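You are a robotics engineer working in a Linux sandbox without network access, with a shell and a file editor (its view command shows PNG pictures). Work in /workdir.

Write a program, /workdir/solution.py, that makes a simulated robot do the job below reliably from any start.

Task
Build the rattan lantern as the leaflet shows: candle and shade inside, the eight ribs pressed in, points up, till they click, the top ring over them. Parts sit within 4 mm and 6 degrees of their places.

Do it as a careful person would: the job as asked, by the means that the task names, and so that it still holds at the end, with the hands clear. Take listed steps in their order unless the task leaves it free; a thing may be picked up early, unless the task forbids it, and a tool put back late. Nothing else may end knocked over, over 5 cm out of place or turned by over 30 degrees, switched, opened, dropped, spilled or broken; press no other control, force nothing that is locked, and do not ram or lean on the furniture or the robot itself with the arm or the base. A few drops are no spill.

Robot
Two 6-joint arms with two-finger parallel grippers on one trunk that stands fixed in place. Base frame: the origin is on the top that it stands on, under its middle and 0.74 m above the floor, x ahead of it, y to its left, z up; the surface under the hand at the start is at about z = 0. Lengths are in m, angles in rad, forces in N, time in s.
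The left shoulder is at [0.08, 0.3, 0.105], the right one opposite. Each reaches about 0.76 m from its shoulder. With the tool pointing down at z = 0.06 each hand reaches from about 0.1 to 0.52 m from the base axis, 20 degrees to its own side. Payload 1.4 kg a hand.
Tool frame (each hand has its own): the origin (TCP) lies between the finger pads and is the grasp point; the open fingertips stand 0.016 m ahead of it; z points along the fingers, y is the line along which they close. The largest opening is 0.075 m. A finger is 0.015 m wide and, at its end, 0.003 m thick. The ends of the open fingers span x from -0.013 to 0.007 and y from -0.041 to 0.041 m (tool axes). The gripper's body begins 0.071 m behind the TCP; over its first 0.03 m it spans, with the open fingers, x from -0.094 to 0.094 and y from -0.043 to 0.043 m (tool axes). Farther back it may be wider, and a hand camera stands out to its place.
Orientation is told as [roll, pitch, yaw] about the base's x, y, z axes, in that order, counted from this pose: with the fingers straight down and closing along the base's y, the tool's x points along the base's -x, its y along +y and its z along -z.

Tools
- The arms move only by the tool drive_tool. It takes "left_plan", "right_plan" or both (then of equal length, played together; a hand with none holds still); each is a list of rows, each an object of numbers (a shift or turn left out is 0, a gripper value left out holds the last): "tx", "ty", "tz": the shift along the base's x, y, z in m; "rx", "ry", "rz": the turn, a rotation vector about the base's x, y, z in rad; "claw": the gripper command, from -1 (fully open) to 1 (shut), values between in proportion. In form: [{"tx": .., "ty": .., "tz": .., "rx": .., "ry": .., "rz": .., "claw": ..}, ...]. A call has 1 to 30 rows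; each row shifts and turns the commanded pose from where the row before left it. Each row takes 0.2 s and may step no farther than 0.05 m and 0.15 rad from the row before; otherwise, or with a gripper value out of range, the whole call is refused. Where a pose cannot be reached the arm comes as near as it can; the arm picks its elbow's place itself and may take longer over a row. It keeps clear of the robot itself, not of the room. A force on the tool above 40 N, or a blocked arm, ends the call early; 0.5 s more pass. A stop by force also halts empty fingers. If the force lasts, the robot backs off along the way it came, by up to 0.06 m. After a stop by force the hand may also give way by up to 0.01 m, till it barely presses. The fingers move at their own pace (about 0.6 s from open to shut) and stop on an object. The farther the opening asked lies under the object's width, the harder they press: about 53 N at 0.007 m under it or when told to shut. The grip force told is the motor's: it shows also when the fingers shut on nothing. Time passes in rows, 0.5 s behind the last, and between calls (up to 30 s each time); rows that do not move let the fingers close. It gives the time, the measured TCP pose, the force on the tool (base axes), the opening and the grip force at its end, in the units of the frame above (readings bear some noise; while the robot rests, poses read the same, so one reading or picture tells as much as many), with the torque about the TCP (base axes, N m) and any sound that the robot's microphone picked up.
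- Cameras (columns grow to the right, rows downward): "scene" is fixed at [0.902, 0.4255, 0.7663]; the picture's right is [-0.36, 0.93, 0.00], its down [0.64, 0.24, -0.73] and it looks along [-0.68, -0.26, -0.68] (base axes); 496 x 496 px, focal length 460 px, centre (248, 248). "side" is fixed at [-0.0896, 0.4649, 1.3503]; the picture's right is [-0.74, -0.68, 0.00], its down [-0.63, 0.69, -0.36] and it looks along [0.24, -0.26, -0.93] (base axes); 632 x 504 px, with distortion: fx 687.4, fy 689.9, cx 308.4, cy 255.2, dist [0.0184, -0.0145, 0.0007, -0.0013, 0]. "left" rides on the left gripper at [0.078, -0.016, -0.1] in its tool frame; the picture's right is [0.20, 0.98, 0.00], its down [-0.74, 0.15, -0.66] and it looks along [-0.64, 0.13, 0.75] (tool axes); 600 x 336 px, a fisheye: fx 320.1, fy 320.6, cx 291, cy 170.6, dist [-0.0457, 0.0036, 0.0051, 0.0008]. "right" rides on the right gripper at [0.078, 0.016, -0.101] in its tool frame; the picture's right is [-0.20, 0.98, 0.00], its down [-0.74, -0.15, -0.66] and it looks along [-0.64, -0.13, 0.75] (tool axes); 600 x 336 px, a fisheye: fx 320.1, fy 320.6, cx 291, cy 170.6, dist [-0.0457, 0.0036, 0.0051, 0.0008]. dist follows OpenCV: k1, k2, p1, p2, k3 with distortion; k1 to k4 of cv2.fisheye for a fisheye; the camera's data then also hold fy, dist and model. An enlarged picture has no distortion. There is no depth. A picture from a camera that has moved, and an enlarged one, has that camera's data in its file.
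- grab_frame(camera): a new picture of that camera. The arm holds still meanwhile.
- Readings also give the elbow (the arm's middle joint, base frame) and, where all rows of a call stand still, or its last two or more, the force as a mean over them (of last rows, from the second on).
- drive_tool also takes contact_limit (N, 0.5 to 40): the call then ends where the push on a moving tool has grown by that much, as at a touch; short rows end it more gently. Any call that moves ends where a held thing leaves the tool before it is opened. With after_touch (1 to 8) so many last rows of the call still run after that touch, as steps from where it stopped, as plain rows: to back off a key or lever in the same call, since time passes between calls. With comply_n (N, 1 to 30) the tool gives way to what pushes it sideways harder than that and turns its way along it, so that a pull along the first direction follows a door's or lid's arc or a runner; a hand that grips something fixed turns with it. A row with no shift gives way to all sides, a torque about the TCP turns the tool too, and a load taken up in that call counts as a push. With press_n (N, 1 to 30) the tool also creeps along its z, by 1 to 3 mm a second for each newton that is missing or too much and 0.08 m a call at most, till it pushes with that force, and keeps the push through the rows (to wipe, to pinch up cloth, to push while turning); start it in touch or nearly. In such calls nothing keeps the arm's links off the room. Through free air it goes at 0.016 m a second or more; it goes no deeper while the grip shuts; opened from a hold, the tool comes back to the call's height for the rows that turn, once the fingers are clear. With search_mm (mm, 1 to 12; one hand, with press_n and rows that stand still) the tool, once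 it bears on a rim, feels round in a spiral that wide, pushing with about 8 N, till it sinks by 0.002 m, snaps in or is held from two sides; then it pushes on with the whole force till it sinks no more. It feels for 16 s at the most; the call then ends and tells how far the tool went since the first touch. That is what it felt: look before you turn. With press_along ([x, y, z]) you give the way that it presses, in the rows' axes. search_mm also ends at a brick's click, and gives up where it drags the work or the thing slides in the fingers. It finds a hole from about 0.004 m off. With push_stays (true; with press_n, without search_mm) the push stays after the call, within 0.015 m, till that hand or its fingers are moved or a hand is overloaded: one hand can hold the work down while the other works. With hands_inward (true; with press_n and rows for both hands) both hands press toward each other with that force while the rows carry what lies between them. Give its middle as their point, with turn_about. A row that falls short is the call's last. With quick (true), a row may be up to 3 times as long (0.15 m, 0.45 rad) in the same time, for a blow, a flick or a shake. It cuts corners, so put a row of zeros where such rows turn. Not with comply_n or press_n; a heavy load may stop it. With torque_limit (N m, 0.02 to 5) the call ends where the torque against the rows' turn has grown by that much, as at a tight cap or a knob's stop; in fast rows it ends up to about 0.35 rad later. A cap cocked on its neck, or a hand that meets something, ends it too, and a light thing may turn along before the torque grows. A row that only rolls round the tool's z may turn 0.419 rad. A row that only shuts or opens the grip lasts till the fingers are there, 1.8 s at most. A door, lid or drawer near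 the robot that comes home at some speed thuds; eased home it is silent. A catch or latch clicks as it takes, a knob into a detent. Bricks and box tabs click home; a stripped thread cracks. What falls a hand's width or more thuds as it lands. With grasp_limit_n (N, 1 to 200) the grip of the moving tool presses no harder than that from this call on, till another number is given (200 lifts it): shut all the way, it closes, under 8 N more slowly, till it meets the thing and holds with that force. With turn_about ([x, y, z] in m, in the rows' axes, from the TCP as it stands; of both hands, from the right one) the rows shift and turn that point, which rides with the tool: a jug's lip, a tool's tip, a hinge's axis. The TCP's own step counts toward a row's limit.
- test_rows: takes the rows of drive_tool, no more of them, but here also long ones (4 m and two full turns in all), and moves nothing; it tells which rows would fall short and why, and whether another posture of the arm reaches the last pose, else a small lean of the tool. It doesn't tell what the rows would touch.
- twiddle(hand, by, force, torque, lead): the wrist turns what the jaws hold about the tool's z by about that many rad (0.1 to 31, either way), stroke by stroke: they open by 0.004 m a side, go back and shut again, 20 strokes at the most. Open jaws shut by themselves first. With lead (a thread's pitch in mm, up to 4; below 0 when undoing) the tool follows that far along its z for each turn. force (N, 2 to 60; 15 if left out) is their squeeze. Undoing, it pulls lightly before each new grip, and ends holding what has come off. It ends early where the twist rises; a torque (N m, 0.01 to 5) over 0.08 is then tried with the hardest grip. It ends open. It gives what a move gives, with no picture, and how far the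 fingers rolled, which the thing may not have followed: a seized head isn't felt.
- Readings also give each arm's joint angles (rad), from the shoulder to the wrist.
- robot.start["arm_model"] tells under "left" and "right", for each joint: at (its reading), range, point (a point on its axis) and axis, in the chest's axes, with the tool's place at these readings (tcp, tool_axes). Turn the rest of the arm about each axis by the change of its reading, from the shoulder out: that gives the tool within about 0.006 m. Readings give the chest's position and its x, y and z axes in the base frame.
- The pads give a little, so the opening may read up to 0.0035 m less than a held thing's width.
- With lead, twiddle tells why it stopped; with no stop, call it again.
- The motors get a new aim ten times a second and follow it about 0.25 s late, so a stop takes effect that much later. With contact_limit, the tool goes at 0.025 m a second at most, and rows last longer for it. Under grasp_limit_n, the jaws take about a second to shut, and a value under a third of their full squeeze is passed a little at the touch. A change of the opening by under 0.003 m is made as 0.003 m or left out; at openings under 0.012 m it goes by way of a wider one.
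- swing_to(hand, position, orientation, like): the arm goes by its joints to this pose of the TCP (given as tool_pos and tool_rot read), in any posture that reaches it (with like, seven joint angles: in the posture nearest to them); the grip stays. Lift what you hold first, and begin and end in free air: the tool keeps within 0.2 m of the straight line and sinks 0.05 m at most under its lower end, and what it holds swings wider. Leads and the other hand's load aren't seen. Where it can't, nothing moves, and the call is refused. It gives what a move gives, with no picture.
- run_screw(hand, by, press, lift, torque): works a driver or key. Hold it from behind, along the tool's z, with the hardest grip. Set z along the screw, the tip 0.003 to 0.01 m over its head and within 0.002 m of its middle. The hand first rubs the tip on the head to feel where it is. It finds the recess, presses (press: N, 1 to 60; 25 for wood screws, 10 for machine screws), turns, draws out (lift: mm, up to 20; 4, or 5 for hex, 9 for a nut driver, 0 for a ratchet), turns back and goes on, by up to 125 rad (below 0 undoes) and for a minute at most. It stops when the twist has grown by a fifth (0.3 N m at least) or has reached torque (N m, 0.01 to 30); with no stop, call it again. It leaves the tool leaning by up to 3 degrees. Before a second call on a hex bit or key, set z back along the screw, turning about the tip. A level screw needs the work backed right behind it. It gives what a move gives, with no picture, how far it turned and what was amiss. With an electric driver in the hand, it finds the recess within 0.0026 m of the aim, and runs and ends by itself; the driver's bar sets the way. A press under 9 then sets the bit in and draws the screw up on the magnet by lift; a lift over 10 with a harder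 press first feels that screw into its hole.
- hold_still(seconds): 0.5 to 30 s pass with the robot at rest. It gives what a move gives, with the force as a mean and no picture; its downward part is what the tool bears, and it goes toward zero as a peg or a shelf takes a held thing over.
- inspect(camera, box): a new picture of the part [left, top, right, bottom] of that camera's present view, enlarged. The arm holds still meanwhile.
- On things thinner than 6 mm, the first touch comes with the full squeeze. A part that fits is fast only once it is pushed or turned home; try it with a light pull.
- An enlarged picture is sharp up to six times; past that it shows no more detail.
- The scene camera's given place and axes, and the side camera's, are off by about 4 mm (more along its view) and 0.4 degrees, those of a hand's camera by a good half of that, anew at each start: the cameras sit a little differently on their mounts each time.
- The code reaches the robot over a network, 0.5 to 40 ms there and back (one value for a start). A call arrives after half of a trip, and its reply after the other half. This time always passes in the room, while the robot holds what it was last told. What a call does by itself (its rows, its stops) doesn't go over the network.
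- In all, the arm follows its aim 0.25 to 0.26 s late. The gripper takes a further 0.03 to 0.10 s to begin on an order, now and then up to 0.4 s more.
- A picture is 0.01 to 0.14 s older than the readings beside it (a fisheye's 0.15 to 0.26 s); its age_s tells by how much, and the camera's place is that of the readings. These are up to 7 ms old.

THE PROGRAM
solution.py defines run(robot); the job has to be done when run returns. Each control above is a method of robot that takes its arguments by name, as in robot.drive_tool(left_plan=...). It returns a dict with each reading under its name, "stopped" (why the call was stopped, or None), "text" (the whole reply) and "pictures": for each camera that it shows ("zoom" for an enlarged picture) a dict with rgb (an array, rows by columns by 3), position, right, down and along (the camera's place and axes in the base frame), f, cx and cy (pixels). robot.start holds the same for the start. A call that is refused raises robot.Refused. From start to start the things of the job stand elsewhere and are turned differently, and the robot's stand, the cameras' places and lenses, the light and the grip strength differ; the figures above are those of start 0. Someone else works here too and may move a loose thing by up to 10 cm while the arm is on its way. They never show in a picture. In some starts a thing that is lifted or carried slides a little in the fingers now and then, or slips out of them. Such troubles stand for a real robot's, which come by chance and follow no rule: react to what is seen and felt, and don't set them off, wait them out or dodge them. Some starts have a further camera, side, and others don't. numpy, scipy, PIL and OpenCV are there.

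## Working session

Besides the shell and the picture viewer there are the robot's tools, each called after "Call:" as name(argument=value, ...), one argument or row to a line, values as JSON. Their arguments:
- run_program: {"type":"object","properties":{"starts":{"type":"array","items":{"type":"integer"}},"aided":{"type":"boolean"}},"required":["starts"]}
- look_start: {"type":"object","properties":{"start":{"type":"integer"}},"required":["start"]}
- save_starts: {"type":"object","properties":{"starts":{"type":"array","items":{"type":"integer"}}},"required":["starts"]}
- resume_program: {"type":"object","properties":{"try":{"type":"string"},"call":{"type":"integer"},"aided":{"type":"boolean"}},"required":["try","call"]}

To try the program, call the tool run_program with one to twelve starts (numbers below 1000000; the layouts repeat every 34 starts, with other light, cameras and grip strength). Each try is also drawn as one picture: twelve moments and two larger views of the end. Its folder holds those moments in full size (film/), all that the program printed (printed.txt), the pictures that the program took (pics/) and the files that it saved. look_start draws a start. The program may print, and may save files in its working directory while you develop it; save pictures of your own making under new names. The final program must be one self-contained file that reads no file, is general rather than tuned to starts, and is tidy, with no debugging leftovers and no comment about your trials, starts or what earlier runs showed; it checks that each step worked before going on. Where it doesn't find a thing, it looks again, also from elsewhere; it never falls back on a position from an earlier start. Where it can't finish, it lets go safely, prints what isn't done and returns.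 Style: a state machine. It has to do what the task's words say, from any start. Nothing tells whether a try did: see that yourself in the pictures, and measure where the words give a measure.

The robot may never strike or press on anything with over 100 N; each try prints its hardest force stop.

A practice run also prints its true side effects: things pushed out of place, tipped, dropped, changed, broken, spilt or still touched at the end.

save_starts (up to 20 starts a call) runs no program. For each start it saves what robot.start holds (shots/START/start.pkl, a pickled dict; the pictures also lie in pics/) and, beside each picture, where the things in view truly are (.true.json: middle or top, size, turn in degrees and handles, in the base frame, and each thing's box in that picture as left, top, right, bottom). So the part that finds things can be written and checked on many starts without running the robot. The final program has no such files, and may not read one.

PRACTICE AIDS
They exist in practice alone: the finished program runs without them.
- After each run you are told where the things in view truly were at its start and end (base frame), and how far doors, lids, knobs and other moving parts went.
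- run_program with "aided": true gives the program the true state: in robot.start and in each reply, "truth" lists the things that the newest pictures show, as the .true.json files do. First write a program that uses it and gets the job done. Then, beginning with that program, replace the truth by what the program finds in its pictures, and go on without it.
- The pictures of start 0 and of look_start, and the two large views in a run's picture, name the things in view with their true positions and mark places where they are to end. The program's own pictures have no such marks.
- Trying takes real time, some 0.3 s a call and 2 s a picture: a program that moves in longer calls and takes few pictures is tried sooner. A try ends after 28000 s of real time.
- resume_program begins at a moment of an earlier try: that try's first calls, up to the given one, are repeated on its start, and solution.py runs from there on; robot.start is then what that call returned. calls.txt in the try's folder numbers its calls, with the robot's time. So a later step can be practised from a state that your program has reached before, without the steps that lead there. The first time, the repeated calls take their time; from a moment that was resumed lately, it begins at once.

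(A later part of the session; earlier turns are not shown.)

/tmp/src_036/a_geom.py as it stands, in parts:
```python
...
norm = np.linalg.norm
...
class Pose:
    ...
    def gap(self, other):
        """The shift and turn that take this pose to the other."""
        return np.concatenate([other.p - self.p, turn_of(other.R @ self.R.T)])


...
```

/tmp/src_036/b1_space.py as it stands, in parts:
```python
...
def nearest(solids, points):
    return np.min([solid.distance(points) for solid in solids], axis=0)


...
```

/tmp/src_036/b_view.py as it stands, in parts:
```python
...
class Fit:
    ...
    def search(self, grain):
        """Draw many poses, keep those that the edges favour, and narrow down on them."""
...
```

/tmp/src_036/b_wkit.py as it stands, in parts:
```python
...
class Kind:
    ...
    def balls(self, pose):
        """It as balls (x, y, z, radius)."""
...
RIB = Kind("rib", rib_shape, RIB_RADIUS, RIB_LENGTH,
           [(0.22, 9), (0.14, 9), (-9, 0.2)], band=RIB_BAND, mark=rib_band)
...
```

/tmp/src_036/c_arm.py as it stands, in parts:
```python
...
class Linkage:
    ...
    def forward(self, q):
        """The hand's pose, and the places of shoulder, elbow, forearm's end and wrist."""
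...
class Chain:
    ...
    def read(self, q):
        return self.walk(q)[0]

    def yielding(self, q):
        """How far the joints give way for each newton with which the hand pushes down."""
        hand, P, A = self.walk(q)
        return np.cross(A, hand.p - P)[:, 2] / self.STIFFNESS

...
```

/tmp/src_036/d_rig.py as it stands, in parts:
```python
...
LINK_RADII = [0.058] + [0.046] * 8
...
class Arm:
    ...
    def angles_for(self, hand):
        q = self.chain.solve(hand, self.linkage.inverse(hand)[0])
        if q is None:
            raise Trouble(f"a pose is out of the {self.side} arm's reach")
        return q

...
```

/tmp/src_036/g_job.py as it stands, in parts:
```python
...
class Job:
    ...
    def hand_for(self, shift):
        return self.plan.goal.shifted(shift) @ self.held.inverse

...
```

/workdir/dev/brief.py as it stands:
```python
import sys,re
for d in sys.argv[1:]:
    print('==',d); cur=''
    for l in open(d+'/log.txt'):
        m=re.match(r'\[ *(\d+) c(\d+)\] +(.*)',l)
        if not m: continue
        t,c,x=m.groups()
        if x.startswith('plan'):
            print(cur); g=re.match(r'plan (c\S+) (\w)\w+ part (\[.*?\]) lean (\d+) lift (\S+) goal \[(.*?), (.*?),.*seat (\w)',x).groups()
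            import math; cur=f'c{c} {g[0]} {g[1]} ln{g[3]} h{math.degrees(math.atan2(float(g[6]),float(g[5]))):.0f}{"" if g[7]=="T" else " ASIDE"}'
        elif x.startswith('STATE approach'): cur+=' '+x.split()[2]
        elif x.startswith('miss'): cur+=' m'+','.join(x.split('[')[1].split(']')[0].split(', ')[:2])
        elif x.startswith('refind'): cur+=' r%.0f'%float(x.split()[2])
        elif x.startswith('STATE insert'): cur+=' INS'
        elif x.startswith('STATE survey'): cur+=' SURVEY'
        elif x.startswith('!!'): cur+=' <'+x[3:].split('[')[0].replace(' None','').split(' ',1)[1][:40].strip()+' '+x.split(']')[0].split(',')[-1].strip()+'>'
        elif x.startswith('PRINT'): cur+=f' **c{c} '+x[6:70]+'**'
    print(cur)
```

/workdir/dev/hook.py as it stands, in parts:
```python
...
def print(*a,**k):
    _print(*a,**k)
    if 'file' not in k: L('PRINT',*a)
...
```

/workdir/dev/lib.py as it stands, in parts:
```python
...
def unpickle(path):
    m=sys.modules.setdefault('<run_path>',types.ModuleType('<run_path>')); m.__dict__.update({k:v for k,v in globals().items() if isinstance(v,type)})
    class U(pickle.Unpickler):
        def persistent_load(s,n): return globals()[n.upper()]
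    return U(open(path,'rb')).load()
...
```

```bash
cd /workdir && python3 dev/brief.py runs/038_start1111 runs/038_start1078; grep -n "did not arrive" runs/038_start1111/log.txt
```

```text
== runs/038_start1111
 SURVEY
c60 c1.1 l ln30 h0 candle r3 r1 r1 r1 m-1.7,0.3 m-1.2,0.3 INS
c90 c0.4 l ln30 h0 shade r3 r0 r2 r1 m0.3,-1.2 m-0.1,-0.5 m-0.5,-0.0 INS
c126 c1.2 r ln59 h90 rib r2 r7 r1 r1 r2 m1.1,-2.8 m-0.5,-1.1 m-0.6,0.3 INS <snap 15.5>
c158 c1.1 r ln59 h45 rib r4 r3 r3 r1 m-1.9,-0.3 m0.4,0.3 m0.4,0.5 INS <snap 14.7>
c189 c1.8 l ln45 h135 rib r4 r1 r1 r2 m0.8,-1.1 m0.9,-0.2 m-0.8,-0.4 INS m0.7,-1.0 m-0.6,1.7 <snap 19.1>
c231 c1.1 l ln52 h-0 rib r5 r4 r1 r0 m0.5,0.3 m0.6,1.3 m0.2,-0.1 m-1.2,-1.0 m0.7,-0.9 INS <snap 14.4>
c274 c1.1 l ln52 h-45 rib r8 r1 r2 r2 m0.9,-0.8 m-0.2,0.6 INS <snap 15.4>
c306 c2.1 l ln45 h180 rib r6 r4 r2 r1 m1.0,-1.6 m0.8,0.5 INS <snap 14.6>
c337 c1.7 l ln59 h-90 rib r6 r2 r3 r1 m1.0,-1.6 m1.0,-0.3 INS <snap 16.8>
c369 c4.5 r ln65 h-92 ASIDE rib r16 **c372 approach: the right arm did not arrive** **c378 recover: the right arm did not arrive** SURVEY
c392 c7.8 l ln115 h122 ASIDE rib **c394 approach: the rib is not where it was seen** SURVEY
c411 c2.1 r ln55 h-135 rib r3 r4 r1 r1 **c432 align: the rib in the hand is not made out** m-1.0,0.3 m-0.7,0.6 m0.3,-0.1 m0.4,-0.2 m0.0,-0.1 m-0.0,-0.8 INS m-0.2,-0.6 m-1.1,1.7 m1.3,0.5 **c501 insert: the rib in the hand is not made out** m0.7,0.4 m-1.3,0.4 m0.4,0.5 INS m-0.3,0.3 **c532 insert: the rib in the hand is not made out** **c538 The rib is laid down, to be taken anew.**
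c538 c5.3 r ln55 h-135 rib r14 r7 r3 r2 r0 m-0.1,-0.3 m-0.2,-0.0 m-0.0,0.6 m-0.4,0.4 INS m0.5,-0.2 m-0.2,-0.5 m0.8,0.9 <snap 16.3>
c607 c0.9 l ln30 h0 ring r11 r2 r1 r1 m4.1,-1.9 m2.9,-1.7 m0.5,-0.5 m-0.3,-1.2 m0.3,-0.3 INS **c666 check: the ring is not seen in its place** SURVEY
c679 c1.4 l ln40 h-180 ring r17 r0 r2 r1 <pop, pop, pop, pop 0.9> <snap, snap, snap -2.7> m2.0,-2.4 m1.8,-2.2 m1.0,-1.0 m-1.0,-0.4 INS <pop -0.9> <snap -0.7> **c743 All parts are in their places; 7 of 8 ribs were heard to click.** **c743 979 s, 743 calls**
== runs/038_start1078
 SURVEY
c61 c1.0 l ln30 h0 candle r3 r5 r2 r2 m-2.9,-1.0 m-2.2,0.7 m-1.5,0.4 m-1.1,0.1 m0.4,-0.8 INS
c109 c0.5 l ln30 h-180 shade r2 r3 r2 r1 m-1.2,-2.1 m-1.7,-1.4 m-1.0,-1.6 m1.5,0.2 m-0.0,0.2 INS
c157 c1.2 r ln59 h90 rib r6 r2 r1 r2 m-0.3,0.5 m-3.1,-0.7 m1.3,0.2 m-0.5,0.8 INS m-0.1,0.7 m0.4,-0.7 <snap 14.7>
c205 c1.1 r ln59 h45 rib r9 r6 r1 r3 m-1.1,0.4 m0.5,-0.1 INS <snap 15.4>
c236 c1.1 l ln52 h0 rib r5 r6 r3 r2 m-3.9,0.4 m-2.1,-1.8 m-0.4,-0.6 INS <snap 12.7>
c269 c1.7 l ln45 h135 rib r3 r5 r2 r2 m-2.3,-2.8 m0.1,-1.4 INS <snap 17.8>
c303 c1.1 l ln52 h-45 rib r6 r6 r2 r1 m-0.8,1.4 m-2.0,-0.3 m0.4,-0.6 INS <snap 12.9>
c336 c1.9 l ln45 h-180 rib r6 r2 r2 r1 m-0.3,-2.0 m-0.2,-0.5 m0.7,0.2 m0.9,0.4 INS <snap 17.8>
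c376 c1.6 l ln52 h-90 rib r6 r4 r3 r1 m-1.8,-0.1 m-2.4,-1.0 m0.6,-0.8 m1.2,0.5 INS <snap 15.4>
c416 c2.2 r ln45 h-135 rib r12 r7 r2 r3 r2 m1.7,-1.6 m-0.0,-0.8 m0.5,-0.5 INS m1.3,-1.5 m-1.4,0.6 m1.7,0.9 <snap 16.0>
c469 c0.9 l ln30 h0 ring r4 r4 r1 r2 m-1.8,-1.4 m-2.5,-0.4 m0.5,0.9 INS **c513 All parts are in their places; 8 of 8 ribs were heard to click.** **c513 561 s, 513 calls**
570:[ 430 c372] PRINT approach: the right arm did not arrive
575:[ 435 c378] PRINT recover: the right arm did not arrive
```

```bash
cd /workdir && sed -n '560,600p' runs/038_start1111/log.txt | cut -c1-260; grep -n "rib 0\.[5-9].*sd" runs/038_start1111/log.txt | head -9 | cut -c1-200; ls runs/038_start1111/pics | grep -E "^3(6[89]|7[0-9])"; sed -n '368,380p' runs/038_start1111/calls.txt
```

```text
[ 423 c369]    mv l err [0.6, -0.7, 0.5] lag [-4.9, -2.0, 3.0, 2.3, -6.3, -2.8] F [0.0, 0.1, -1.3] 
[ 423 c369] STATE check rib left w27.6
[ 423 c369] STATE choose 
[ 426 c369]   plan c4.5 right part [358.9, -13.7, 10.4] lean 65 lift 0.12 goal [-3.2, -120.6, 5.8] seat False q [65.0, 21.0, 103.0, 46.0, 113.0, 62.0]
[ 426 c369] STATE approach rib right w3.3
[ 427 c370]    tr r True to [465.0, -10.2, 80.3] err [1.3, 1.1, -0.1]
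[ 428 c371]    f229 rib 0.30 ri13/43 at [369.3, -5.2, 8.3] d [10.4, 8.5, -2.2] tilt [1.2, -57.2] sd [1.9, 0.9, 2.5, 12.9]
[ 428 c371]    f230 rib 0.46 ri20/44 at [370.4, -5.1, 9.7] d [11.5, 8.6, -0.7] tilt [1.8, -57.3] sd [2.4, 1.0, 3.2, 28.9]
[ 428 c371]    rightness 0.03 own 0.25
[ 428 c371]   refind True 15.6
[ 430 c372] PRINT approach: the right arm did not arrive
[ 430 c372] STATE recover rib right w3.9
[ 431 c374]    mv l err [1.3, 0.4, 0.3] lag [-1.6, -3.8, 4.1, 3.4, -3.8, -2.3] F [0.0, -0.5, -1.3] 
[ 432 c375]    mv r err [-26.2, -10.8, -9.8] lag [-1.1, 11.1, -16.0, -40.0, 7.7, -13.8] F [-0.4, -0.4, -1.0] 
[ 434 c377]    tr l True to [250.5, 410.0, 280.0] err [1.6, -3.3, 0.7]
[ 435 c378] PRINT recover: the right arm did not arrive
[ 435 c378] STATE recover rib right w31.8
[ 436 c380]    tr l True to [250.5, 410.0, 280.0] err [1.0, -2.2, 0.7]
[ 436 c382]    tr r True to [250.5, -410.0, 280.0] err [1.1, -0.1, 1.8]
[ 436 c382] STATE survey rib right w3.9
[ 438 c383]    tr r True to [271.7, -411.6, 333.8] err [-0.5, 0.9, -0.4]
[ 440 c385]    tr r True to [79.9, -504.0, 165.7] err [-0.4, -0.5, 0.2]
[ 443 c388]    tr r True to [305.2, -316.5, 245.4] err [-1.8, 0.4, -0.7]
[ 445 c390]    tr r True to [250.5, -410.0, 280.0] err [-0.5, -1.0, 0.4]
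[ 446 c392]    f231 rib 0.10 sc0/37 si5/12 at [370.0, -5.0, 9.4] d [-0.4, 0.1, -0.3] tilt [1.7, -57.3] sd [3.1, 2.2, 3.2, 32.8]
[ 446 c392]    f232 ring 0.57 sc106/180 si9/24 at [388.5, 338.8, 13.1] d [-6.8, -6.9, 1.3] tilt [-0.2, -0.1] sd [0.7, 0.4, 1.2, 10.5]
[ 446 c392] STATE choose 
[ 448 c392]   plan c7.8 left part [370.4, -5.1, 9.7] lean 115 lift 0.08 goal [-82.3, 133.8, 5.8] seat False q [-7.0, -17.0, 142.0, 45.0, 113.0, 65.0]
[ 448 c392] STATE approach rib left w3.0
[ 451 c393]    tr l True to [327.7, -196.5, 119.6] err [0.1, -1.6, 2.5]
[ 451 c394]    f233 rib 0.35 le10/31 at [375.4, -4.9, 18.1] d [5.0, 0.3, 8.4] tilt [1.2, -57.3] sd [2.0, 1.8, 1.7, 11.8]
[ 452 c394]    f234 rib 0.35 le11/34 at [379.9, -1.5, 14.7] d [9.5, 3.7, 5.0] tilt [0.6, -57.3] sd [4.4, 3.8, 3.6, 34.0]
[ 452 c394] PRINT approach: the rib is not where it was seen
[ 452 c394] STATE recover rib left w3.0
[ 453 c396]    mv l err [1.4, -1.5, 0.3] lag [0.4, -10.2, 17.8, -8.2, -1.0, -0.8] F [-1.4, 2.6, -1.4] 
[ 455 c398]    tr l True to [250.5, 410.0, 280.0] err [1.0, -1.9, 0.8]
[ 456 c399]    tr r True to [250.5, -410.0, 280.0] err [-0.0, -0.5, 0.3]
[ 456 c399] STATE survey rib left w4.2
[ 458 c400]    tr l True to [383.9, -51.2, 296.9] err [1.6, -3.1, -0.3]
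[ 460 c402]    tr l True to [250.5, 410.0, 280.0] err [2.5, -1.7, 2.3]
[ 461 c403]    tr r True to [286.3, -170.0, 343.2] err [-0.3, -0.5, -0.5]
55:[  68 c60]    f17 rib 0.62 sc39/57 ri28/57 le38/57 ri28/56 ri42/57 at [284.1, -209.8, 4.2] d [1.0, -1.7, 2.7] tilt [-0.6, 1.6] sd [1.1, 1.2, 1.1, 5.3]
56:[  69 c60]    f18 rib 0.59 sc35/57 ri18/39 le39/57 ri29/55 le35/57 at [287.8, -151.9, 4.9] d [2.7, -1.3, 2.8] tilt [-2.0, 0.6] sd [0.9, 0.9, 1.0, 4.9]
57:[  70 c60]    f19 rib 0.56 le39/56 ri32/56 sc28/57 le35/57 ri24/57 at [375.4, -40.6, 5.1] d [7.3, 0.4, 3.9] tilt [-3.8, 0.7] sd [0.8, 0.8, 1.2, 4.2]
58:[  71 c60]    f20 rib 0.58 le27/39 ri26/44 le26/59 sc44/64 ri31/62 at [285.3, -41.8, 10.2] d [-0.3, -0.6, 7.3] tilt [-1.4, 0.6] sd [0.7, 0.6, 0.9, 3.8]
59:[  72 c60]    f21 rib 0.56 le34/57 le36/56 sc23/57 ri29/56 ri37/57 at [291.4, -100.6, 4.1] d [5.0, -5.0, 0.5] tilt [-3.2, 2.1] sd [0.9, 0.7, 0.8, 4.1]
60:[  73 c60]    f22 rib 0.50 le22/30 sc31/52 ri23/59 le30/49 ri21/63 at [363.1, -96.6, 6.0] d [-4.7, 0.1, 6.8] tilt [2.3, 0.0] sd [0.9, 0.9, 1.1, 5.6]
61:[  74 c60]    f23 rib 0.64 sc49/65 le42/64 le24/45 ri30/64 ri27/33 at [369.4, -207.9, 8.5] d [0.9, -0.3, 1.5] tilt [-0.4, 1.4] sd [0.8, 1.0, 1.2, 5.0]
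62:[  74 c60]    f24 rib 0.54 sc36/57 le27/56 ri27/56 ri9/17 le7/12 at [369.0, -153.2, 4.4] d [-0.1, 2.3, 3.1] tilt [-0.2, 1.2] sd [1.0, 1.0, 1.1, 5.5]
65:[  77 c60]    f26 rib 0.53 le21/45 ri23/35 le18/39 ri15/26 sc23/46 at [350.3, -160.8, 20.7] d [-7.8, 2.0, 13.0] tilt [0.9, 57.3] sd [0.7, 0.7, 1.1, 7.5]
379_zoom.json
379_zoom.png
368 584.6 s drive_tool
369 586.3 s drive_tool
370 591.7 s drive_tool
371 591.7 s inspect
372 595.0 s drive_tool
373 595.9 s drive_tool
374 596.9 s drive_tool
375 599.0 s drive_tool
376 602.7 s drive_tool
377 603.6 s drive_tool
378 608.2 s drive_tool
379 608.9 s drive_tool
380 610.1 s drive_tool
```

```bash
cd /workdir && awk 'NR>339 && NR<385 {printf "%s %.1f %s | ", $1,$2-p,substr($4,1,5)} {p=$2}' runs/037_start1078/calls.txt; echo; sed -n '49,68p' runs/038_start1111/log.txt | cut -c1-330; grep -h -B1 -A1 "rightness" runs/03[3-8]*/log.txt | grep -A1 "f[0-9]* rib.*57\.[0-9]\|^XX" | head -0
```

```text
340 0.2 inspe | 341 1.6 drive | 342 0.9 drive | 343 1.1 drive | 344 1.3 drive | 345 0.1 inspe | 346 0.3 inspe | 347 0.2 inspe | 348 1.9 drive | 349 0.0 inspe | 350 0.3 inspe | 351 0.2 inspe | 352 1.7 drive | 353 0.0 inspe | 354 0.3 inspe | 355 0.2 inspe | 356 1.5 drive | 357 1.1 drive | 358 1.0 drive | 359 0.9 drive | 360 1.0 drive | 361 0.9 drive | 362 1.5 drive | 363 1.2 drive | 364 2.2 drive | 365 1.8 drive | 366 1.3 drive | 367 6.5 drive | 368 4.9 drive | 369 1.0 drive | 370 0.0 inspe | 371 4.6 drive | 372 0.9 drive | 373 0.0 inspe | 374 1.7 drive | 375 0.0 inspe | 376 1.8 drive | 377 0.0 inspe | 378 1.3 drive | 379 2.1 drive | 380 2.4 drive | 381 6.6 drive | 382 0.0 inspe | 383 0.3 inspe | 384 0.3 inspe | 
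[  60 c60]    f13 candle 0.85 le61/72 le60/72 le62/74 le59/73 sc65/73 at [242.3, 354.2, 11.5] d [0.6, -0.0, -3.7] tilt [0.1, -0.9] sd [0.6, 0.4, 0.7, 5.1]
[  60 c60]    f14 candle 0.85 le60/72 le60/72 le62/74 le59/73 sc65/73 at [242.3, 354.1, 11.5] d [0.0, -0.0, 0.0] tilt [0.0, -0.9] sd [0.6, 0.4, 0.7, 5.2]
[  63 c60]    cand shade [(0.37, [311, 516, 0], 1), (0.2, [368, 363, 4], 3), (0.19, [300, 565, -1], 3), (0.15, [400, 285, -4], 1)]
[  64 c60]    f15 shade 0.78 le100/125 sc93/124 le96/125 le93/123 le103/125 at [309.0, 514.6, 12.8] d [-2.3, -0.9, 13.2] tilt [-0.1, -0.5] sd [0.7, 0.6, 0.8, 4.0]
[  65 c60]    f16 shade 0.77 le102/125 sc94/124 le93/125 le86/123 le104/125 at [309.0, 514.6, 12.8] d [0.0, -0.0, 0.1] tilt [-0.1, -0.5] sd [0.7, 0.6, 0.8, 4.0]
[  67 c60]    cand rib [(0.54, [283, -208, 2], 1), (0.54, [285, -151, 2], 1), (0.52, [368, -41, 1], 1), (0.52, [286, -41, 3], 1), (0.51, [286, -96, 4], 2), (0.48, [368, -97, -1], 0), (0.45, [369, -208, 7], 1), (0.44, [369, -155, 1], 3), (0.27, [327, -260, -1], 1), (0.27, [318, -123, -3], 3), (0.24, [292, -214, -4], 1)]
[  68 c60]    f17 rib 0.62 sc39/57 ri28/57 le38/57 ri28/56 ri42/57 at [284.1, -209.8, 4.2] d [1.0, -1.7, 2.7] tilt [-0.6, 1.6] sd [1.1, 1.2, 1.1, 5.3]
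[  69 c60]    f18 rib 0.59 sc35/57 ri18/39 le39/57 ri29/55 le35/57 at [287.8, -151.9, 4.9] d [2.7, -1.3, 2.8] tilt [-2.0, 0.6] sd [0.9, 0.9, 1.0, 4.9]
[  70 c60]    f19 rib 0.56 le39/56 ri32/56 sc28/57 le35/57 ri24/57 at [375.4, -40.6, 5.1] d [7.3, 0.4, 3.9] tilt [-3.8, 0.7] sd [0.8, 0.8, 1.2, 4.2]
[  71 c60]    f20 rib 0.58 le27/39 ri26/44 le26/59 sc44/64 ri31/62 at [285.3, -41.8, 10.2] d [-0.3, -0.6, 7.3] tilt [-1.4, 0.6] sd [0.7, 0.6, 0.9, 3.8]
[  72 c60]    f21 rib 0.56 le34/57 le36/56 sc23/57 ri29/56 ri37/57 at [291.4, -100.6, 4.1] d [5.0, -5.0, 0.5] tilt [-3.2, 2.1] sd [0.9, 0.7, 0.8, 4.1]
[  73 c60]    f22 rib 0.50 le22/30 sc31/52 ri23/59 le30/49 ri21/63 at [363.1, -96.6, 6.0] d [-4.7, 0.1, 6.8] tilt [2.3, 0.0] sd [0.9, 0.9, 1.1, 5.6]
[  74 c60]    f23 rib 0.64 sc49/65 le42/64 le24/45 ri30/64 ri27/33 at [369.4, -207.9, 8.5] d [0.9, -0.3, 1.5] tilt [-0.4, 1.4] sd [0.8, 1.0, 1.2, 5.0]
[  74 c60]    f24 rib 0.54 sc36/57 le27/56 ri27/56 ri9/17 le7/12 at [369.0, -153.2, 4.4] d [-0.1, 2.3, 3.1] tilt [-0.2, 1.2] sd [1.0, 1.0, 1.1, 5.5]
[  75 c60]    f25 rib 0.31 sc8/30 ri4/4 le10/18 ri2/46 le8/8 at [335.2, -270.8, -15.9] d [7.8, -10.5, -14.4] tilt [-6.2, 9.2] sd [1.7, 1.9, 1.6, 14.4]
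[  76 c60]    cand rib [(0.42, [358, -163, 8], 88), (0.38, [352, -12, 20], 89), (0.38, [345, -64, 23], 80), (0.32, [339, -9, 34], 84), (0.31, [360, -10, 6], 63), (0.3, [365, -175, 0], 66), (0.3, [362, -98, 9], 69), (0.3, [368, -120, 3], 66), (0.3, [353, -112, 20], 55), (0.29, [324, -202, 52], 88), (0.28, [418, -121, 6], 44)]
[  77 c60]    f26 rib 0.53 le21/45 ri23/35 le18/39 ri15/26 sc23/46 at [350.3, -160.8, 20.7] d [-7.8, 2.0, 13.0] tilt [0.9, 57.3] sd [0.7, 0.7, 1.1, 7.5]
[  77 c60]    f27 rib 0.67 le19/29 ri26/28 le16/25 ri15/22 sc16/34 at [358.9, -13.7, 10.4] d [-0.4, 0.2, -2.3] tilt [0.7, -57.3] sd [0.8, 0.8, 1.1, 11.3]
[  78 c60]    rightness -0.08 own 0.17
[  78 c60]    rightness 0.02 own 0.24
```

```bash
cd /workdir && cat src/b_wkit.py | sed -n 1,155p; cat > dev/t36.py <<'EOF'
import re,glob
for f in sorted(glob.glob('runs/0[23][0-9]_*/log.txt')):
    if f<'runs/026': continue
    L=open(f).read().splitlines(); st=''
    for i,l in enumerate(L):
        m=re.search(r'STATE (\w+)',l)
        if m: st=m.group(1)
        if st=='survey' and 'rightness' in l and 'rightness' in L[i+1] and ' rib ' in L[i-1]:
            r=[(float(L[i+k].split()[-3]),float(L[i+k].split()[-1]),float(re.search(r'rib (\S+)',L[i-2+k]).group(1))) for k in (0,1)]
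            b=max(r,key=lambda x:x[0]); at=re.search(r'at (\[.*?\])',L[i-2+r.index(b)]).group(1)
            print(f[5:-8],re.search(r'c\d+',l).group(0),b,at)
EOF
python3 dev/t36.py | awk '{print}' | sed 's/start//' | awk '{gsub(/[(),\[\]]/,""); printf "%s %s r%s o%s s%s %d,%d,%d | ", $1,$2,$3,$4,$5,$6,$7,$8}'
```

```text
# ---------------------------------------------------------------- the kit
# A part's pose is the middle of its underside, with z along its axis.

BOARD = 0.009
BASE_RADIUS, BASE_HEIGHT, BASE_HOLE, HOLE_DEPTH = 0.074, 0.0215, 0.00625, 0.013
COLLAR_INNER, COLLAR_OUTER, COLLAR_HEIGHT = 0.0239, 0.0384, 0.0057
HOLES = 0.057 * heading(np.arange(8) * np.pi / 4)
CANDLE_RADIUS, CANDLE_HEIGHT, FLAME_TOP = 0.023, 0.058, 0.075
SHADE_RIM, SHADE_WIRE, SHADE_HEIGHT = 0.043, 0.0025, 0.105
RIB_RADIUS, RIB_LENGTH, RIB_SHOULDER, RIB_POINT = 0.00585, 0.149, 0.14, 0.0027
RIB_BAND = (0.0295, 0.0437)
RING_RADIUS, RING_BORE, RING_HEIGHT, RING_HOLE = 0.074, 0.036, 0.016, 0.0067


def base_shape(pose, eye):
    top, rim = BASE_HEIGHT, BASE_HEIGHT + COLLAR_HEIGHT
    return [*(circle(pose @ Pose(hole), BASE_HOLE, top, 16, LIGHT, 1, 0.0002) for hole in HOLES),
            arc(pose, COLLAR_OUTER, rim, 48, eye, False, RED, -1),
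            arc(pose, COLLAR_INNER, rim, 32, eye, True, RED, 1),
            arc(pose, BASE_RADIUS - 0.0002, top - 0.0007, 64, eye, False, WARM, -1),
            arc(pose, BASE_RADIUS, 0.0006, 48, eye, True, WARM, -1, 0.0005)]


def flame(pose, eye):
    body = Drum(pose, CANDLE_RADIUS, 0, CANDLE_HEIGHT)
    edges = flanks(pose, (0.0034, 0.001), (FLAME_TOP - 0.009, FLAME_TOP - 0.002), 5, eye, WHITE, 1)
    return [edge.only(~body.hides(edge.points, eye)) for edge in edges]


def candle_shape(pose, eye):
    """As the light and the shadows fall, any of its faces may be lighter or darker than the next."""
    bevel, above = 0.0015, pose.local(eye)[2] - CANDLE_HEIGHT
    rim = CANDLE_RADIUS - bevel, CANDLE_HEIGHT - bevel
    edges = [padded(end(pose, *rim, 36, eye, 1, WHITE, 0), bevel, eye),
             end(pose, CANDLE_RADIUS - 0.0003, 0, 24, eye, -1, WHITE, 0),
             *flanks(pose, CANDLE_RADIUS, (0.004, CANDLE_HEIGHT - 0.006), 10, eye, WHITE, 0),
             *flame(pose, eye)]
    if above > 0:
        edges.append(collar(pose, CANDLE_RADIUS - 0.0005, CANDLE_HEIGHT - 0.0005, 36, eye, True, -1,
                            LIGHT, 0, 0.0007))
    return edges


def shade_shape(pose, eye):
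    """Its rims are lighter than what is round them, unless it lies and they are in shadow."""
    rims, look = [], (LIGHT, 0 if pose.tilt > 1 else -1)
    for way, height in (-1, SHADE_WIRE), (1, SHADE_HEIGHT - SHADE_WIRE):
        if way * (pose.local(eye)[2] - height) > 0:
            outer = circle(pose, SHADE_RIM, height, 40, *look)
            rims += outer, Edge(outer.points, outer.along, -outer.outward, *look)
        else:
            rims.append(end(pose, SHADE_RIM, height, 40, eye, way, *look, 0.0008))
    weave = SHADE_RIM + SHADE_WIRE - 0.0003, (0.01, SHADE_HEIGHT - 0.01)
    return [*(padded(rim, SHADE_WIRE, eye) for rim in rims),
            *flanks(pose, *weave, 14, eye, WARM, -1, 0.0006)]


def rib_band(pose, eye):
    return [collar(pose, RIB_RADIUS, RIB_BAND[0], 16, eye, True, 1, PALE, 1, 0.0005),
            collar(pose, RIB_RADIUS + 0.0003, RIB_BAND[1], 16, eye, True, 1, PALE, -1, 0.0005)]


def rib_waist(pose, eye):
    heights = HOLE_DEPTH + 0.002, RIB_BAND[0] - 0.002
    return rib_band(pose, eye) + flanks(pose, RIB_RADIUS, heights, 6, eye, BROWN, -1)


def rib_shape(pose, eye):
    look = eye, BROWN, -1
    return [*rib_waist(pose, eye),
            end(pose, RIB_RADIUS, 0, 16, eye, -1, BROWN, -1, 0.0005),
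            end(pose, RIB_POINT, RIB_LENGTH, 12, eye, 1, BROWN, -1),
            *flanks(pose, RIB_RADIUS, (0.001, HOLE_DEPTH), 5, *look),
            *flanks(pose, RIB_RADIUS, (RIB_BAND[1] + 0.003, 0.09), 9, *look),
            *flanks(pose, RIB_RADIUS, (0.094, RIB_SHOULDER - 0.002), 9, *look),
            *flanks(pose, (RIB_RADIUS, RIB_POINT), (RIB_SHOULDER, RIB_LENGTH), 4, *look)]


def ring_shape(pose, eye):
    if pose.local(eye)[2] < RING_HEIGHT / 2:
        pose = RING.flipped(pose)
    low, high = 0.0012, RING_HEIGHT - 0.0012
    return [*(circle(pose @ Pose(hole), RING_HOLE, RING_HEIGHT, 12, LIGHT, 1, 0.0002) for hole in HOLES),
            arc(pose, RING_RADIUS, high, 64, eye, False, WARM, -1),
            arc(pose, RING_RADIUS, low, 48, eye, True, WARM, -1),
            arc(pose, RING_BORE, high, 40, eye, True, WARM, 1),
            arc(pose, RING_BORE, low, 40, eye, False, WARM, 1)]


@dataclass(eq=False)
class Kind:
    """What a sort of part looks like.

    tint bounds its colour against the board's: log red over green, green over blue, and green.
    Between the heights in band it has another colour; more than lit under its top it is in shadow.
    spin is the doubt of its turn about its axis when it is first seen, if that matters.
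    mark is the part of its shape that tells its ends apart, if they differ.
    """
    name: str
    shape: Callable
    radius: float
    height: float
    tint: list
    bore: float = None
    band: tuple = (0, 0)
    spin: float = 0.0
    lit: float = 9.0
    mark: Callable = None

    def solid(self, pose, margin=0.0):
        bore = self.bore and self.bore - margin
        return Drum(pose, self.radius + margin, -margin, self.height + margin, bore)

    def bulk(self, pose):
        """What it fills as seen from most sides: a deep tube looks solid."""
        return Drum(pose, self.radius, 0, self.height, self.bore if self.height < self.radius else None)

    def middle(self, pose):
        return pose.at(self.height / 2 * UP)

    def flipped(self, pose):
        return pose @ Pose(self.height * UP, about(AHEAD, np.pi))

    def rightness(self, fit):
        """How much bolder its mark shows where the fit has it than end over end."""
        if self.mark is None:
            return 0.0
        return fit.boldness(self.mark) - fit.boldness(lambda pose, eye: self.mark(self.flipped(pose), eye))

    def rims(self, pose, heights=None):
        """Points round it at these heights, or at its ends."""
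        angle, height = grid(np.arange(8) * np.pi / 4, (0, self.height) if heights is None else heights)
        return pose.at(self.radius * heading(angle) + height[:, None] * UP)

    def balls(self, pose):
        """It as balls (x, y, z, radius)."""
        radius = 0.01 if self.bore else self.radius
        heights = np.linspace(radius / 2, self.height - radius / 2, int(self.height / 2.5 / radius) + 2)
        around = np.arange(16) * np.pi / 8 if self.bore else [0]
        angle, height = grid(around, heights)
        centres = (self.radius - radius / 2) * bool(self.bore) * heading(angle) + height[:, None] * UP
        return np.c_[pose.at(centres), np.full(len(centres), radius)]


WOOD = [(0.02, 0.24), (0.07, 0.6), (-0.5, 9)]
BASE = Kind("base", base_shape, BASE_RADIUS, BASE_HEIGHT, WOOD, spin=0.25)
CANDLE = Kind("candle", candle_shape, CANDLE_RADIUS, CANDLE_HEIGHT,
              [(-0.16, 0.05), (-0.3, -0.03), (-0.2, 9)], lit=0.016, mark=flame)
SHADE = Kind("shade", shade_shape, SHADE_RIM + SHADE_WIRE, SHADE_HEIGHT,
             [(-0.06, 0.16), (0.07, 0.6), (-9, 9)], bore=SHADE_RIM - SHADE_WIRE)
RIB = Kind("rib", rib_shape, RIB_RADIUS, RIB_LENGTH,
           [(0.22, 9), (0.14, 9), (-9, 0.2)], band=RIB_BAND, mark=rib_band)
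RING = Kind("ring", ring_shape, RING_RADIUS, RING_HEIGHT, WOOD, bore=RING_BORE, spin=0.25)


028_110 c61 r0.21 o0.25 s0.34 523,-460,-4 | 028_110 c61 r0.03 o0.07 s0.37 504,-416,7 | 028_110 c61 r0.06 o0.19 s0.24 506,-394,-1 | 028_110 c61 r0.31 o0.37 s0.28 470,-345,-7 | 028_110 c61 r0.3 o0.37 s0.15 502,-365,12 | 028_77 c61 r0.1 o0.14 s0.13 362,-393,6 | 028_77 c61 r-0.01 o0.05 s0.35 280,-201,62 | 028_77 c61 r0.1 o0.19 s0.22 280,-216,13 | 028_94 c65 r0.04 o0.13 s0.02 343,-589,7 | 028_94 c65 r0.0 o0.25 s0.0 294,-619,-1 | 028_94 c65 r0.0 o0.25 s0.0 319,-515,7 | 028_94 c65 r0.0 o0.25 s0.07 297,-699,5 | 029_139 c159 r0.22 o0.33 s0.67 491,-144,16 | 029_139 c159 r0.11 o0.16 s0.36 493,-92,11 | 029_139 c502 r0.03 o0.1 s0.31 283,47,69 | 029_139 c502 r0.43 o0.56 s0.7 498,-146,8 | 029_139 c516 r0.07 o0.18 s0.29 467,-133,37 | 029_139 c516 r0.08 o0.15 s0.4 234,151,8 | 029_139 c516 r0.0 o0.25 s0.0 133,550,-9 | 029_139 c516 r0.21 o0.25 s0.34 256,89,39 | 029_139 c552 r0.01 o0.1 s0.23 233,184,1 | 029_139 c552 r0.02 o0.14 s0.72 274,-7,12 | 029_139 c566 r0.24 o0.43 s0.54 484,-149,22 | 029_139 c566 r0.22 o0.39 s0.6 488,-148,20 | 029_139 c566 r0.05 o0.12 s0.36 498,-72,6 | 029_139 c566 r0.07 o0.13 s0.41 499,-97,6 | 029_139 c581 r0.34 o0.48 s0.67 498,-146,10 | 029_139 c581 r0.3 o0.39 s0.6 495,-144,10 | 029_139 c581 r0.09 o0.19 s0.46 484,-177,24 | 029_139 c595 r0.08 o0.23 s0.39 453,-129,56 | 029_139 c595 r0.14 o0.31 s0.42 470,-136,37 | 029_139 c595 r0.06 o0.13 s0.42 511,-37,-5 | 029_139 c595 r0.11 o0.16 s0.34 499,-97,6 | 029_139 c627 r0.49 o0.6 s0.78 500,-145,5 | 029_139 c642 r0.2 o0.35 s0.47 480,-177,29 | 029_139 c642 r0.1 o0.26 s0.5 481,-172,28 | 029_139 c642 r0.05 o0.17 s0.35 495,-3,7 | 029_139 c642 r0.08 o0.12 s0.24 499,-81,7 | 029_139 c656 r0.41 o0.53 s0.73 499,-146,7 | 029_139 c670 r0.0 o0.25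 s0.2 153,735,7 | 029_139 c670 r0.0 o0.25 s1.0 171,649,30 | 029_139 c703 r0.18 o0.27 s0.4 475,-177,29 | 029_139 c703 r0.01 o0.15 s0.26 240,218,17 | 029_139 c703 r0.04 o0.08 s0.44 497,-100,8 | 029_139 c703 r0.23 o0.25 s0.06 351,160,3 | 029_139 c719 r0.07 o0.16 s0.32 237,173,4 | 029_139 c719 r0.14 o0.28 s0.57 488,-141,20 | 029_142 c61 r0.15 o0.25 s0.45 355,-15,12 | 029_142 c61 r0.18 o0.3 s0.26 358,4,9 | 029_144 c63 r0.22 o0.25 s0.19 370,-163,19 | 029_144 c63 r0.15 o0.19 s0.2 362,-183,61 | 029_144 c63 r0.2 o0.25 s0.3 283,-165,42 | 029_144 c63 r0.13 o0.18 s0.29 344,-198,83 | 030_139 c531 r0.52 o0.62 s0.65 503,-144,5 | 030_139 c531 r0.34 o0.45 s0.51 482,-135,25 | 030_139 c531 r0.24 o0.35 s0.54 487,-162,20 | 030_139 c551 r0.47 o0.61 s0.65 499,-145,9 | 030_139 c551 r0.49 o0.61 s0.6 499,-145,9 | 030_139 c551 r0.4 o0.55 s0.61 499,-150,11 | 030_139 c551 r0.12 o0.24 s0.43 472,-120,35 | 030_139 c580 r0.55 o0.69 s0.61 504,-144,5 | 030_139 c580 r0.33 o0.45 s0.44 496,-145,13 | 030_139 c608 r0.58 o0.68 s0.6 503,-144,7 | 030_139 c632 r0.49 o0.59 s0.72 497,-142,8 | 030_139 c658 r0.06 o0.11 s0.54 492,-95,13 | 030_139 c658 r0.23 o0.35 s0.5 486,-144,19 | 030_139 c658 r0.21 o0.28 s0.38 234,160,7 | 030_139 c658 r0.07 o0.12 s0.45 494,-66,9 | 030_139 c677 r0.47 o0.61 s0.79 496,-143,8 | 030_139 c696 r0.47 o0.54 s0.76 498,-143,6 | 030_139 c723 r0.43 o0.52 s0.69 498,-142,5 | 030_139 c723 r0.0 o0.25 s0.0 204,647,2 | 030_139 c723 r0.07 o0.1 s0.46 492,-93,13 | 030_139 c723 r0.04 o0.18 s0.3 235,172,6 | 030_139 c742 r0.47 o0.56 s0.72 498,-142,6 | 031_139 c521 r0.01 o0.1 s0.44 493,-99,12 | 031_139 c521 r0.04 o0.11 s0.3 281,-35,44 | 031_139 c570 r0.51 o0.62 s0.8 500,-146,7 | 031_139 c597 r0.02 o0.15 s0.41 234,171,8 | 031_139 c597 r0.03 o0.07 s0.21 524,-121,6 | 031_139 c597 r0.29 o0.31 s0.15 548,-52,32 | 031_139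 c631 r0.0 o0.25 s0.33 361,72,15 | 031_139 c631 r0.21 o0.23 s0.08 309,-48,14 | 031_139 c631 r0.0 o0.25 s0.66 321,206,-9 | 033_149 c169 r0.09 o0.18 s0.47 175,237,15 | 033_149 c169 r0.54 o0.66 s0.72 362,277,15 | 033_149 c253 r0.13 o0.25 s0.5 167,-82,11 | 033_149 c253 r0.59 o0.64 s0.6 253,-2,14 | 033_149 c267 r0.55 o0.67 s0.82 308,48,14 | 033_149 c371 r0.59 o0.62 s0.8 393,140,16 | 033_149 c517 r0.55 o0.64 s0.83 289,85,38 | 033_149 c537 r0.48 o0.59 s0.86 403,460,14 | 033_149 c664 r0.56 o0.63 s0.76 292,79,14 | 033_150 c195 r0.63 o0.77 s0.8 493,53,12 | 033_150 c315 r0.63 o0.72 s0.64 -4,178,3 | 033_150 c431 r0.63 o0.73 s0.89 297,1,15 | 033_150 c527 r0.69 o0.78 s0.78 56,106,2 | 033_150 c604 r0.56 o0.71 s0.88 256,239,13 | 033_150 c657 r0.63 o0.74 s0.73 -3,180,4 | 033_152 c260 r0.44 o0.59 s0.81 438,83,12 | 033_152 c396 r0.46 o0.6 s0.83 399,46,15 | 033_153 c65 r0.06 o0.2 s0.67 359,-153,14 | 033_153 c65 r0.05 o0.23 s0.35 345,39,45 | 033_153 c65 r0.11 o0.17 s0.37 369,-10,3 | 033_153 c65 r0.1 o0.2 s0.44 357,-145,19 | 033_153 c349 r0.44 o0.66 s0.84 400,87,14 | 033_153 c543 r0.6 o0.77 s0.9 229,287,14 | 033_153 c591 r0.59 o0.75 s0.84 282,-4,16 | 033_156 c557 r0.64 o0.74 s0.77 274,72,23 | 033_157 c342 r0.51 o0.62 s0.67 508,-18,5 | 033_158 c308 r0.54 o0.77 s0.78 396,49,13 | 033_158 c490 r0.69 o0.81 s0.78 322,-54,59 | 033_158 c558 r0.6 o0.7 s0.88 401,30,14 | 033_159 c443 r0.52 o0.63 s0.78 239,-20,10 | 033_159 c514 r0.4 o0.5 s0.66 48,-10,3 | 033_159 c586 r0.01 o0.09 s0.45 47,34,3 | 033_159 c602 r0.29 o0.37 s0.57 48,-9,4 | 038_1111 c60 r0.02 o0.24 s0.67 358,-13,10 | 038_1111 c60 r0.0 o0.25 s0.56 351,-12,21 | 038_1111 c60 r0.07 o0.21 s0.47 333,-213,44 | 038_1111 c60 r0.14 o0.2 s0.51 331,-156,47 | 
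```

```bash
cd /workdir && grep -h "plan c" runs/038_start1078/log.txt | cut -c1-170; sed -n '/c269\] STATE choose/,/c303\] STATE check/p' runs/038_start1078/log.txt | grep -v " f[0-9]" | tail -14 | cut -c1-200; grep -n "STANDING\|FALLEN" src/b_xfind.py; cat > dev/t37.py <<'EOF'
exec(open('/workdir/dev/lib.py').read())
import glob
for p in sorted(glob.glob('runs/038_start1078/st_*_insert.pkl'),key=lambda p:int(p.split('_')[-2])):
    job,n,_=unpickle(p); arm=job.plan.arm
    if job.plan.part.kind is not RIB: continue
    q=arm.angles_for(job.hand_for(0)); s=f'{n} {arm.side}'
    for F in (0,15,27):
        a=q-F*arm.chain.yielding(q); h=arm.linkage.forward(a)[0]
        c,r=arm.balls(h,0.012); own=(nearest([arm.column,arm.plinth],c)-r)[len(LINK_RADII):].min()
        s+=f' | {np.degrees(a).round().astype(int)} own {own*1e3:.0f} step {norm(arm.chain.read(q).gap(arm.chain.read(a))[3:]):.2f}'
    print(s)
EOF
python3 dev/t37.py
```

```text
[  90 c61]   plan c1.0 left part [245.5, 373.2, 9.4] lean 30 lift 0.12 goal [0.0, 0.0, 21.5] seat True q [30.0, -9.0, 128.0, 30.0, 90.0, -0.0]
[ 137 c109]   plan c0.5 left part [306.2, 508.0, 9.6] lean 30 lift 0.12 goal [-0.0, -0.0, 21.5] seat True q [39.0, -10.0, 115.0, 45.0, 95.0, 8.0]
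[ 199 c157]   plan c1.2 right part [373.6, -208.8, 7.6] lean 59 lift 0.12 goal [-0.2, 57.0, 8.5] seat True q [55.0, 31.0, 76.0, 20.0, 61.0, -20.0]
[ 246 c205]   plan c1.1 right part [373.9, -153.5, 5.2] lean 59 lift 0.12 goal [40.2, 40.4, 8.5] seat True q [60.0, 27.0, 82.0, 12.0, 99.0, 5.0]
[ 275 c236]   plan c1.1 left part [376.9, -41.9, 3.7] lean 52 lift 0.12 goal [57.0, 0.2, 8.5] seat True q [35.0, -14.0, 122.0, 26.0, 117.0, 24.0]
[ 306 c269]   plan c1.7 left part [291.4, -40.7, 5.1] lean 45 lift 0.12 goal [-40.4, 40.2, 8.5] seat True q [19.0, -36.0, 131.0, 42.0, 75.0, -15.0]
[ 340 c303]   plan c1.1 left part [287.8, -99.2, 3.6] lean 52 lift 0.12 goal [40.4, -40.2, 8.5] seat True q [29.0, -17.0, 125.0, 20.0, 81.0, -7.0]
[ 371 c336]   plan c1.9 left part [379.1, -95.1, 4.6] lean 45 lift 0.12 goal [-57.0, -0.2, 8.5] seat True q [52.0, -27.0, 125.0, 50.0, 124.0, 42.0]
[ 408 c376]   plan c1.6 left part [290.6, -152.7, 3.1] lean 52 lift 0.12 goal [0.2, -57.0, 8.5] seat True q [25.0, -15.0, 122.0, 31.0, 56.0, -31.0]
[ 454 c416]   plan c2.2 right part [293.6, -212.4, 2.3] lean 45 lift 0.12 goal [-40.2, -40.4, 8.5] seat True q [64.0, 12.0, 93.0, 30.0, 100.0, 10.0]
[ 507 c469]   plan c0.9 left part [398.4, 345.2, 9.8] lean 30 lift 0.12 goal [0.0, 0.0, 126.5] seat True q [18.0, -9.0, 109.0, 51.0, 84.0, -11.0]
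[ 325 c285]    tr r True to [258.9, 60.2, 154.8] err [0.1, -1.2, 1.1]
[ 325 c285] STATE align rib left w10.6
[ 329 c289]   miss rtz [-2.3, -2.8, -1.5] turn 0.6
[ 330 c290]    mv l err [-0.6, -1.0, -1.2] lag [-3.6, 2.6, -5.3, 4.6, -1.2, -3.4] F [-0.4, 0.6, 0.5] 
[ 333 c294]   miss rtz [0.1, -1.4, -1.2] turn 0.1
[ 333 c294] STATE insert rib left w10.6
[ 334 c295]    mv l err [-1.3, -0.1, -0.9] lag [-6.2, 6.1, -9.1, 4.7, -3.4, -5.4] F [0.1, 0.4, 1.5] 
[ 334 c296]    mv l err [0.3, 0.1, 1.2] lag [-6.2, 6.1, -9.1, 4.7, -3.4, -5.4] F [-0.2, -0.6, 0.2]  part rtz [0.1, 0.3, 6.2]
[ 334 c296] STATE press rib left w10.6
[ 337 c300]    !! left snap None [-4.4, 2.7, 17.8] 
[ 338 c301]    mv l err [0.8, -0.2, 3.0] lag [-6.2, 6.1, -9.1, 4.7, -3.4, -5.4] F [-3.9, 1.7, 4.6]  part rtz [2.3, -0.2, -2.2]
[ 338 c301] STATE release rib left w10.6
[ 339 c303]    mv l err [-0.3, -0.0, 1.8] lag [-6.9, 3.8, -2.0, -1.6, -3.6, -4.1] F [-1.2, 0.6, -0.7] 
[ 339 c303] STATE check rib left w27.5
3:STANDING, FALLEN = (0, 0.08), (np.pi / 2, 0.3)
186 right | [ 54  31  75  22  59 -21] own 302 step 0.00 | [ 54  33  75  31  62 -21] own 267 step 0.20 | [ 54  34  76  39  64 -21] own 241 step 0.37
227 right | [59 27 81 14 97  5] own 297 step 0.00 | [59 29 82 25 96  5] own 257 step 0.23 | [59 30 83 34 96  5] own 226 step 0.41
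261 left | [ 36 -14 123  24 118  23] own 142 step 0.00 | [ 36 -14 123  33 115  23] own 111 step 0.18 | [ 36 -13 124  40 113  23] own 91 step 0.33
294 left | [ 20 -36 131  42  76 -14] own 30 step 0.00 | [ 20 -36 132  50  77 -14] own 2 step 0.16 | [ 20 -35 132  56  79 -14] own -19 step 0.30
327 left | [ 30 -17 126  19  82  -7] own 136 step 0.00 | [ 30 -17 127  29  83  -7] own 102 step 0.20 | [ 30 -16 127  37  83  -7] own 74 step 0.37
366 left | [ 52 -27 126  49 124  42] own 97 step 0.00 | [ 52 -27 126  55 120  42] own 82 step 0.14 | [ 52 -26 127  59 118  42] own 68 step 0.25
407 left | [ 26 -16 123  29  56 -30] own 135 step 0.00 | [ 26 -16 124  37  60 -30] own 106 step 0.17 | [ 26 -15 124  43  62 -30] own 84 step 0.31
444 right | [62 11 95 30 98  8] own 206 step 0.00 | [62 12 95 38 97  8] own 178 step 0.18 | [62 13 96 45 96  8] own 159 step 0.32
```

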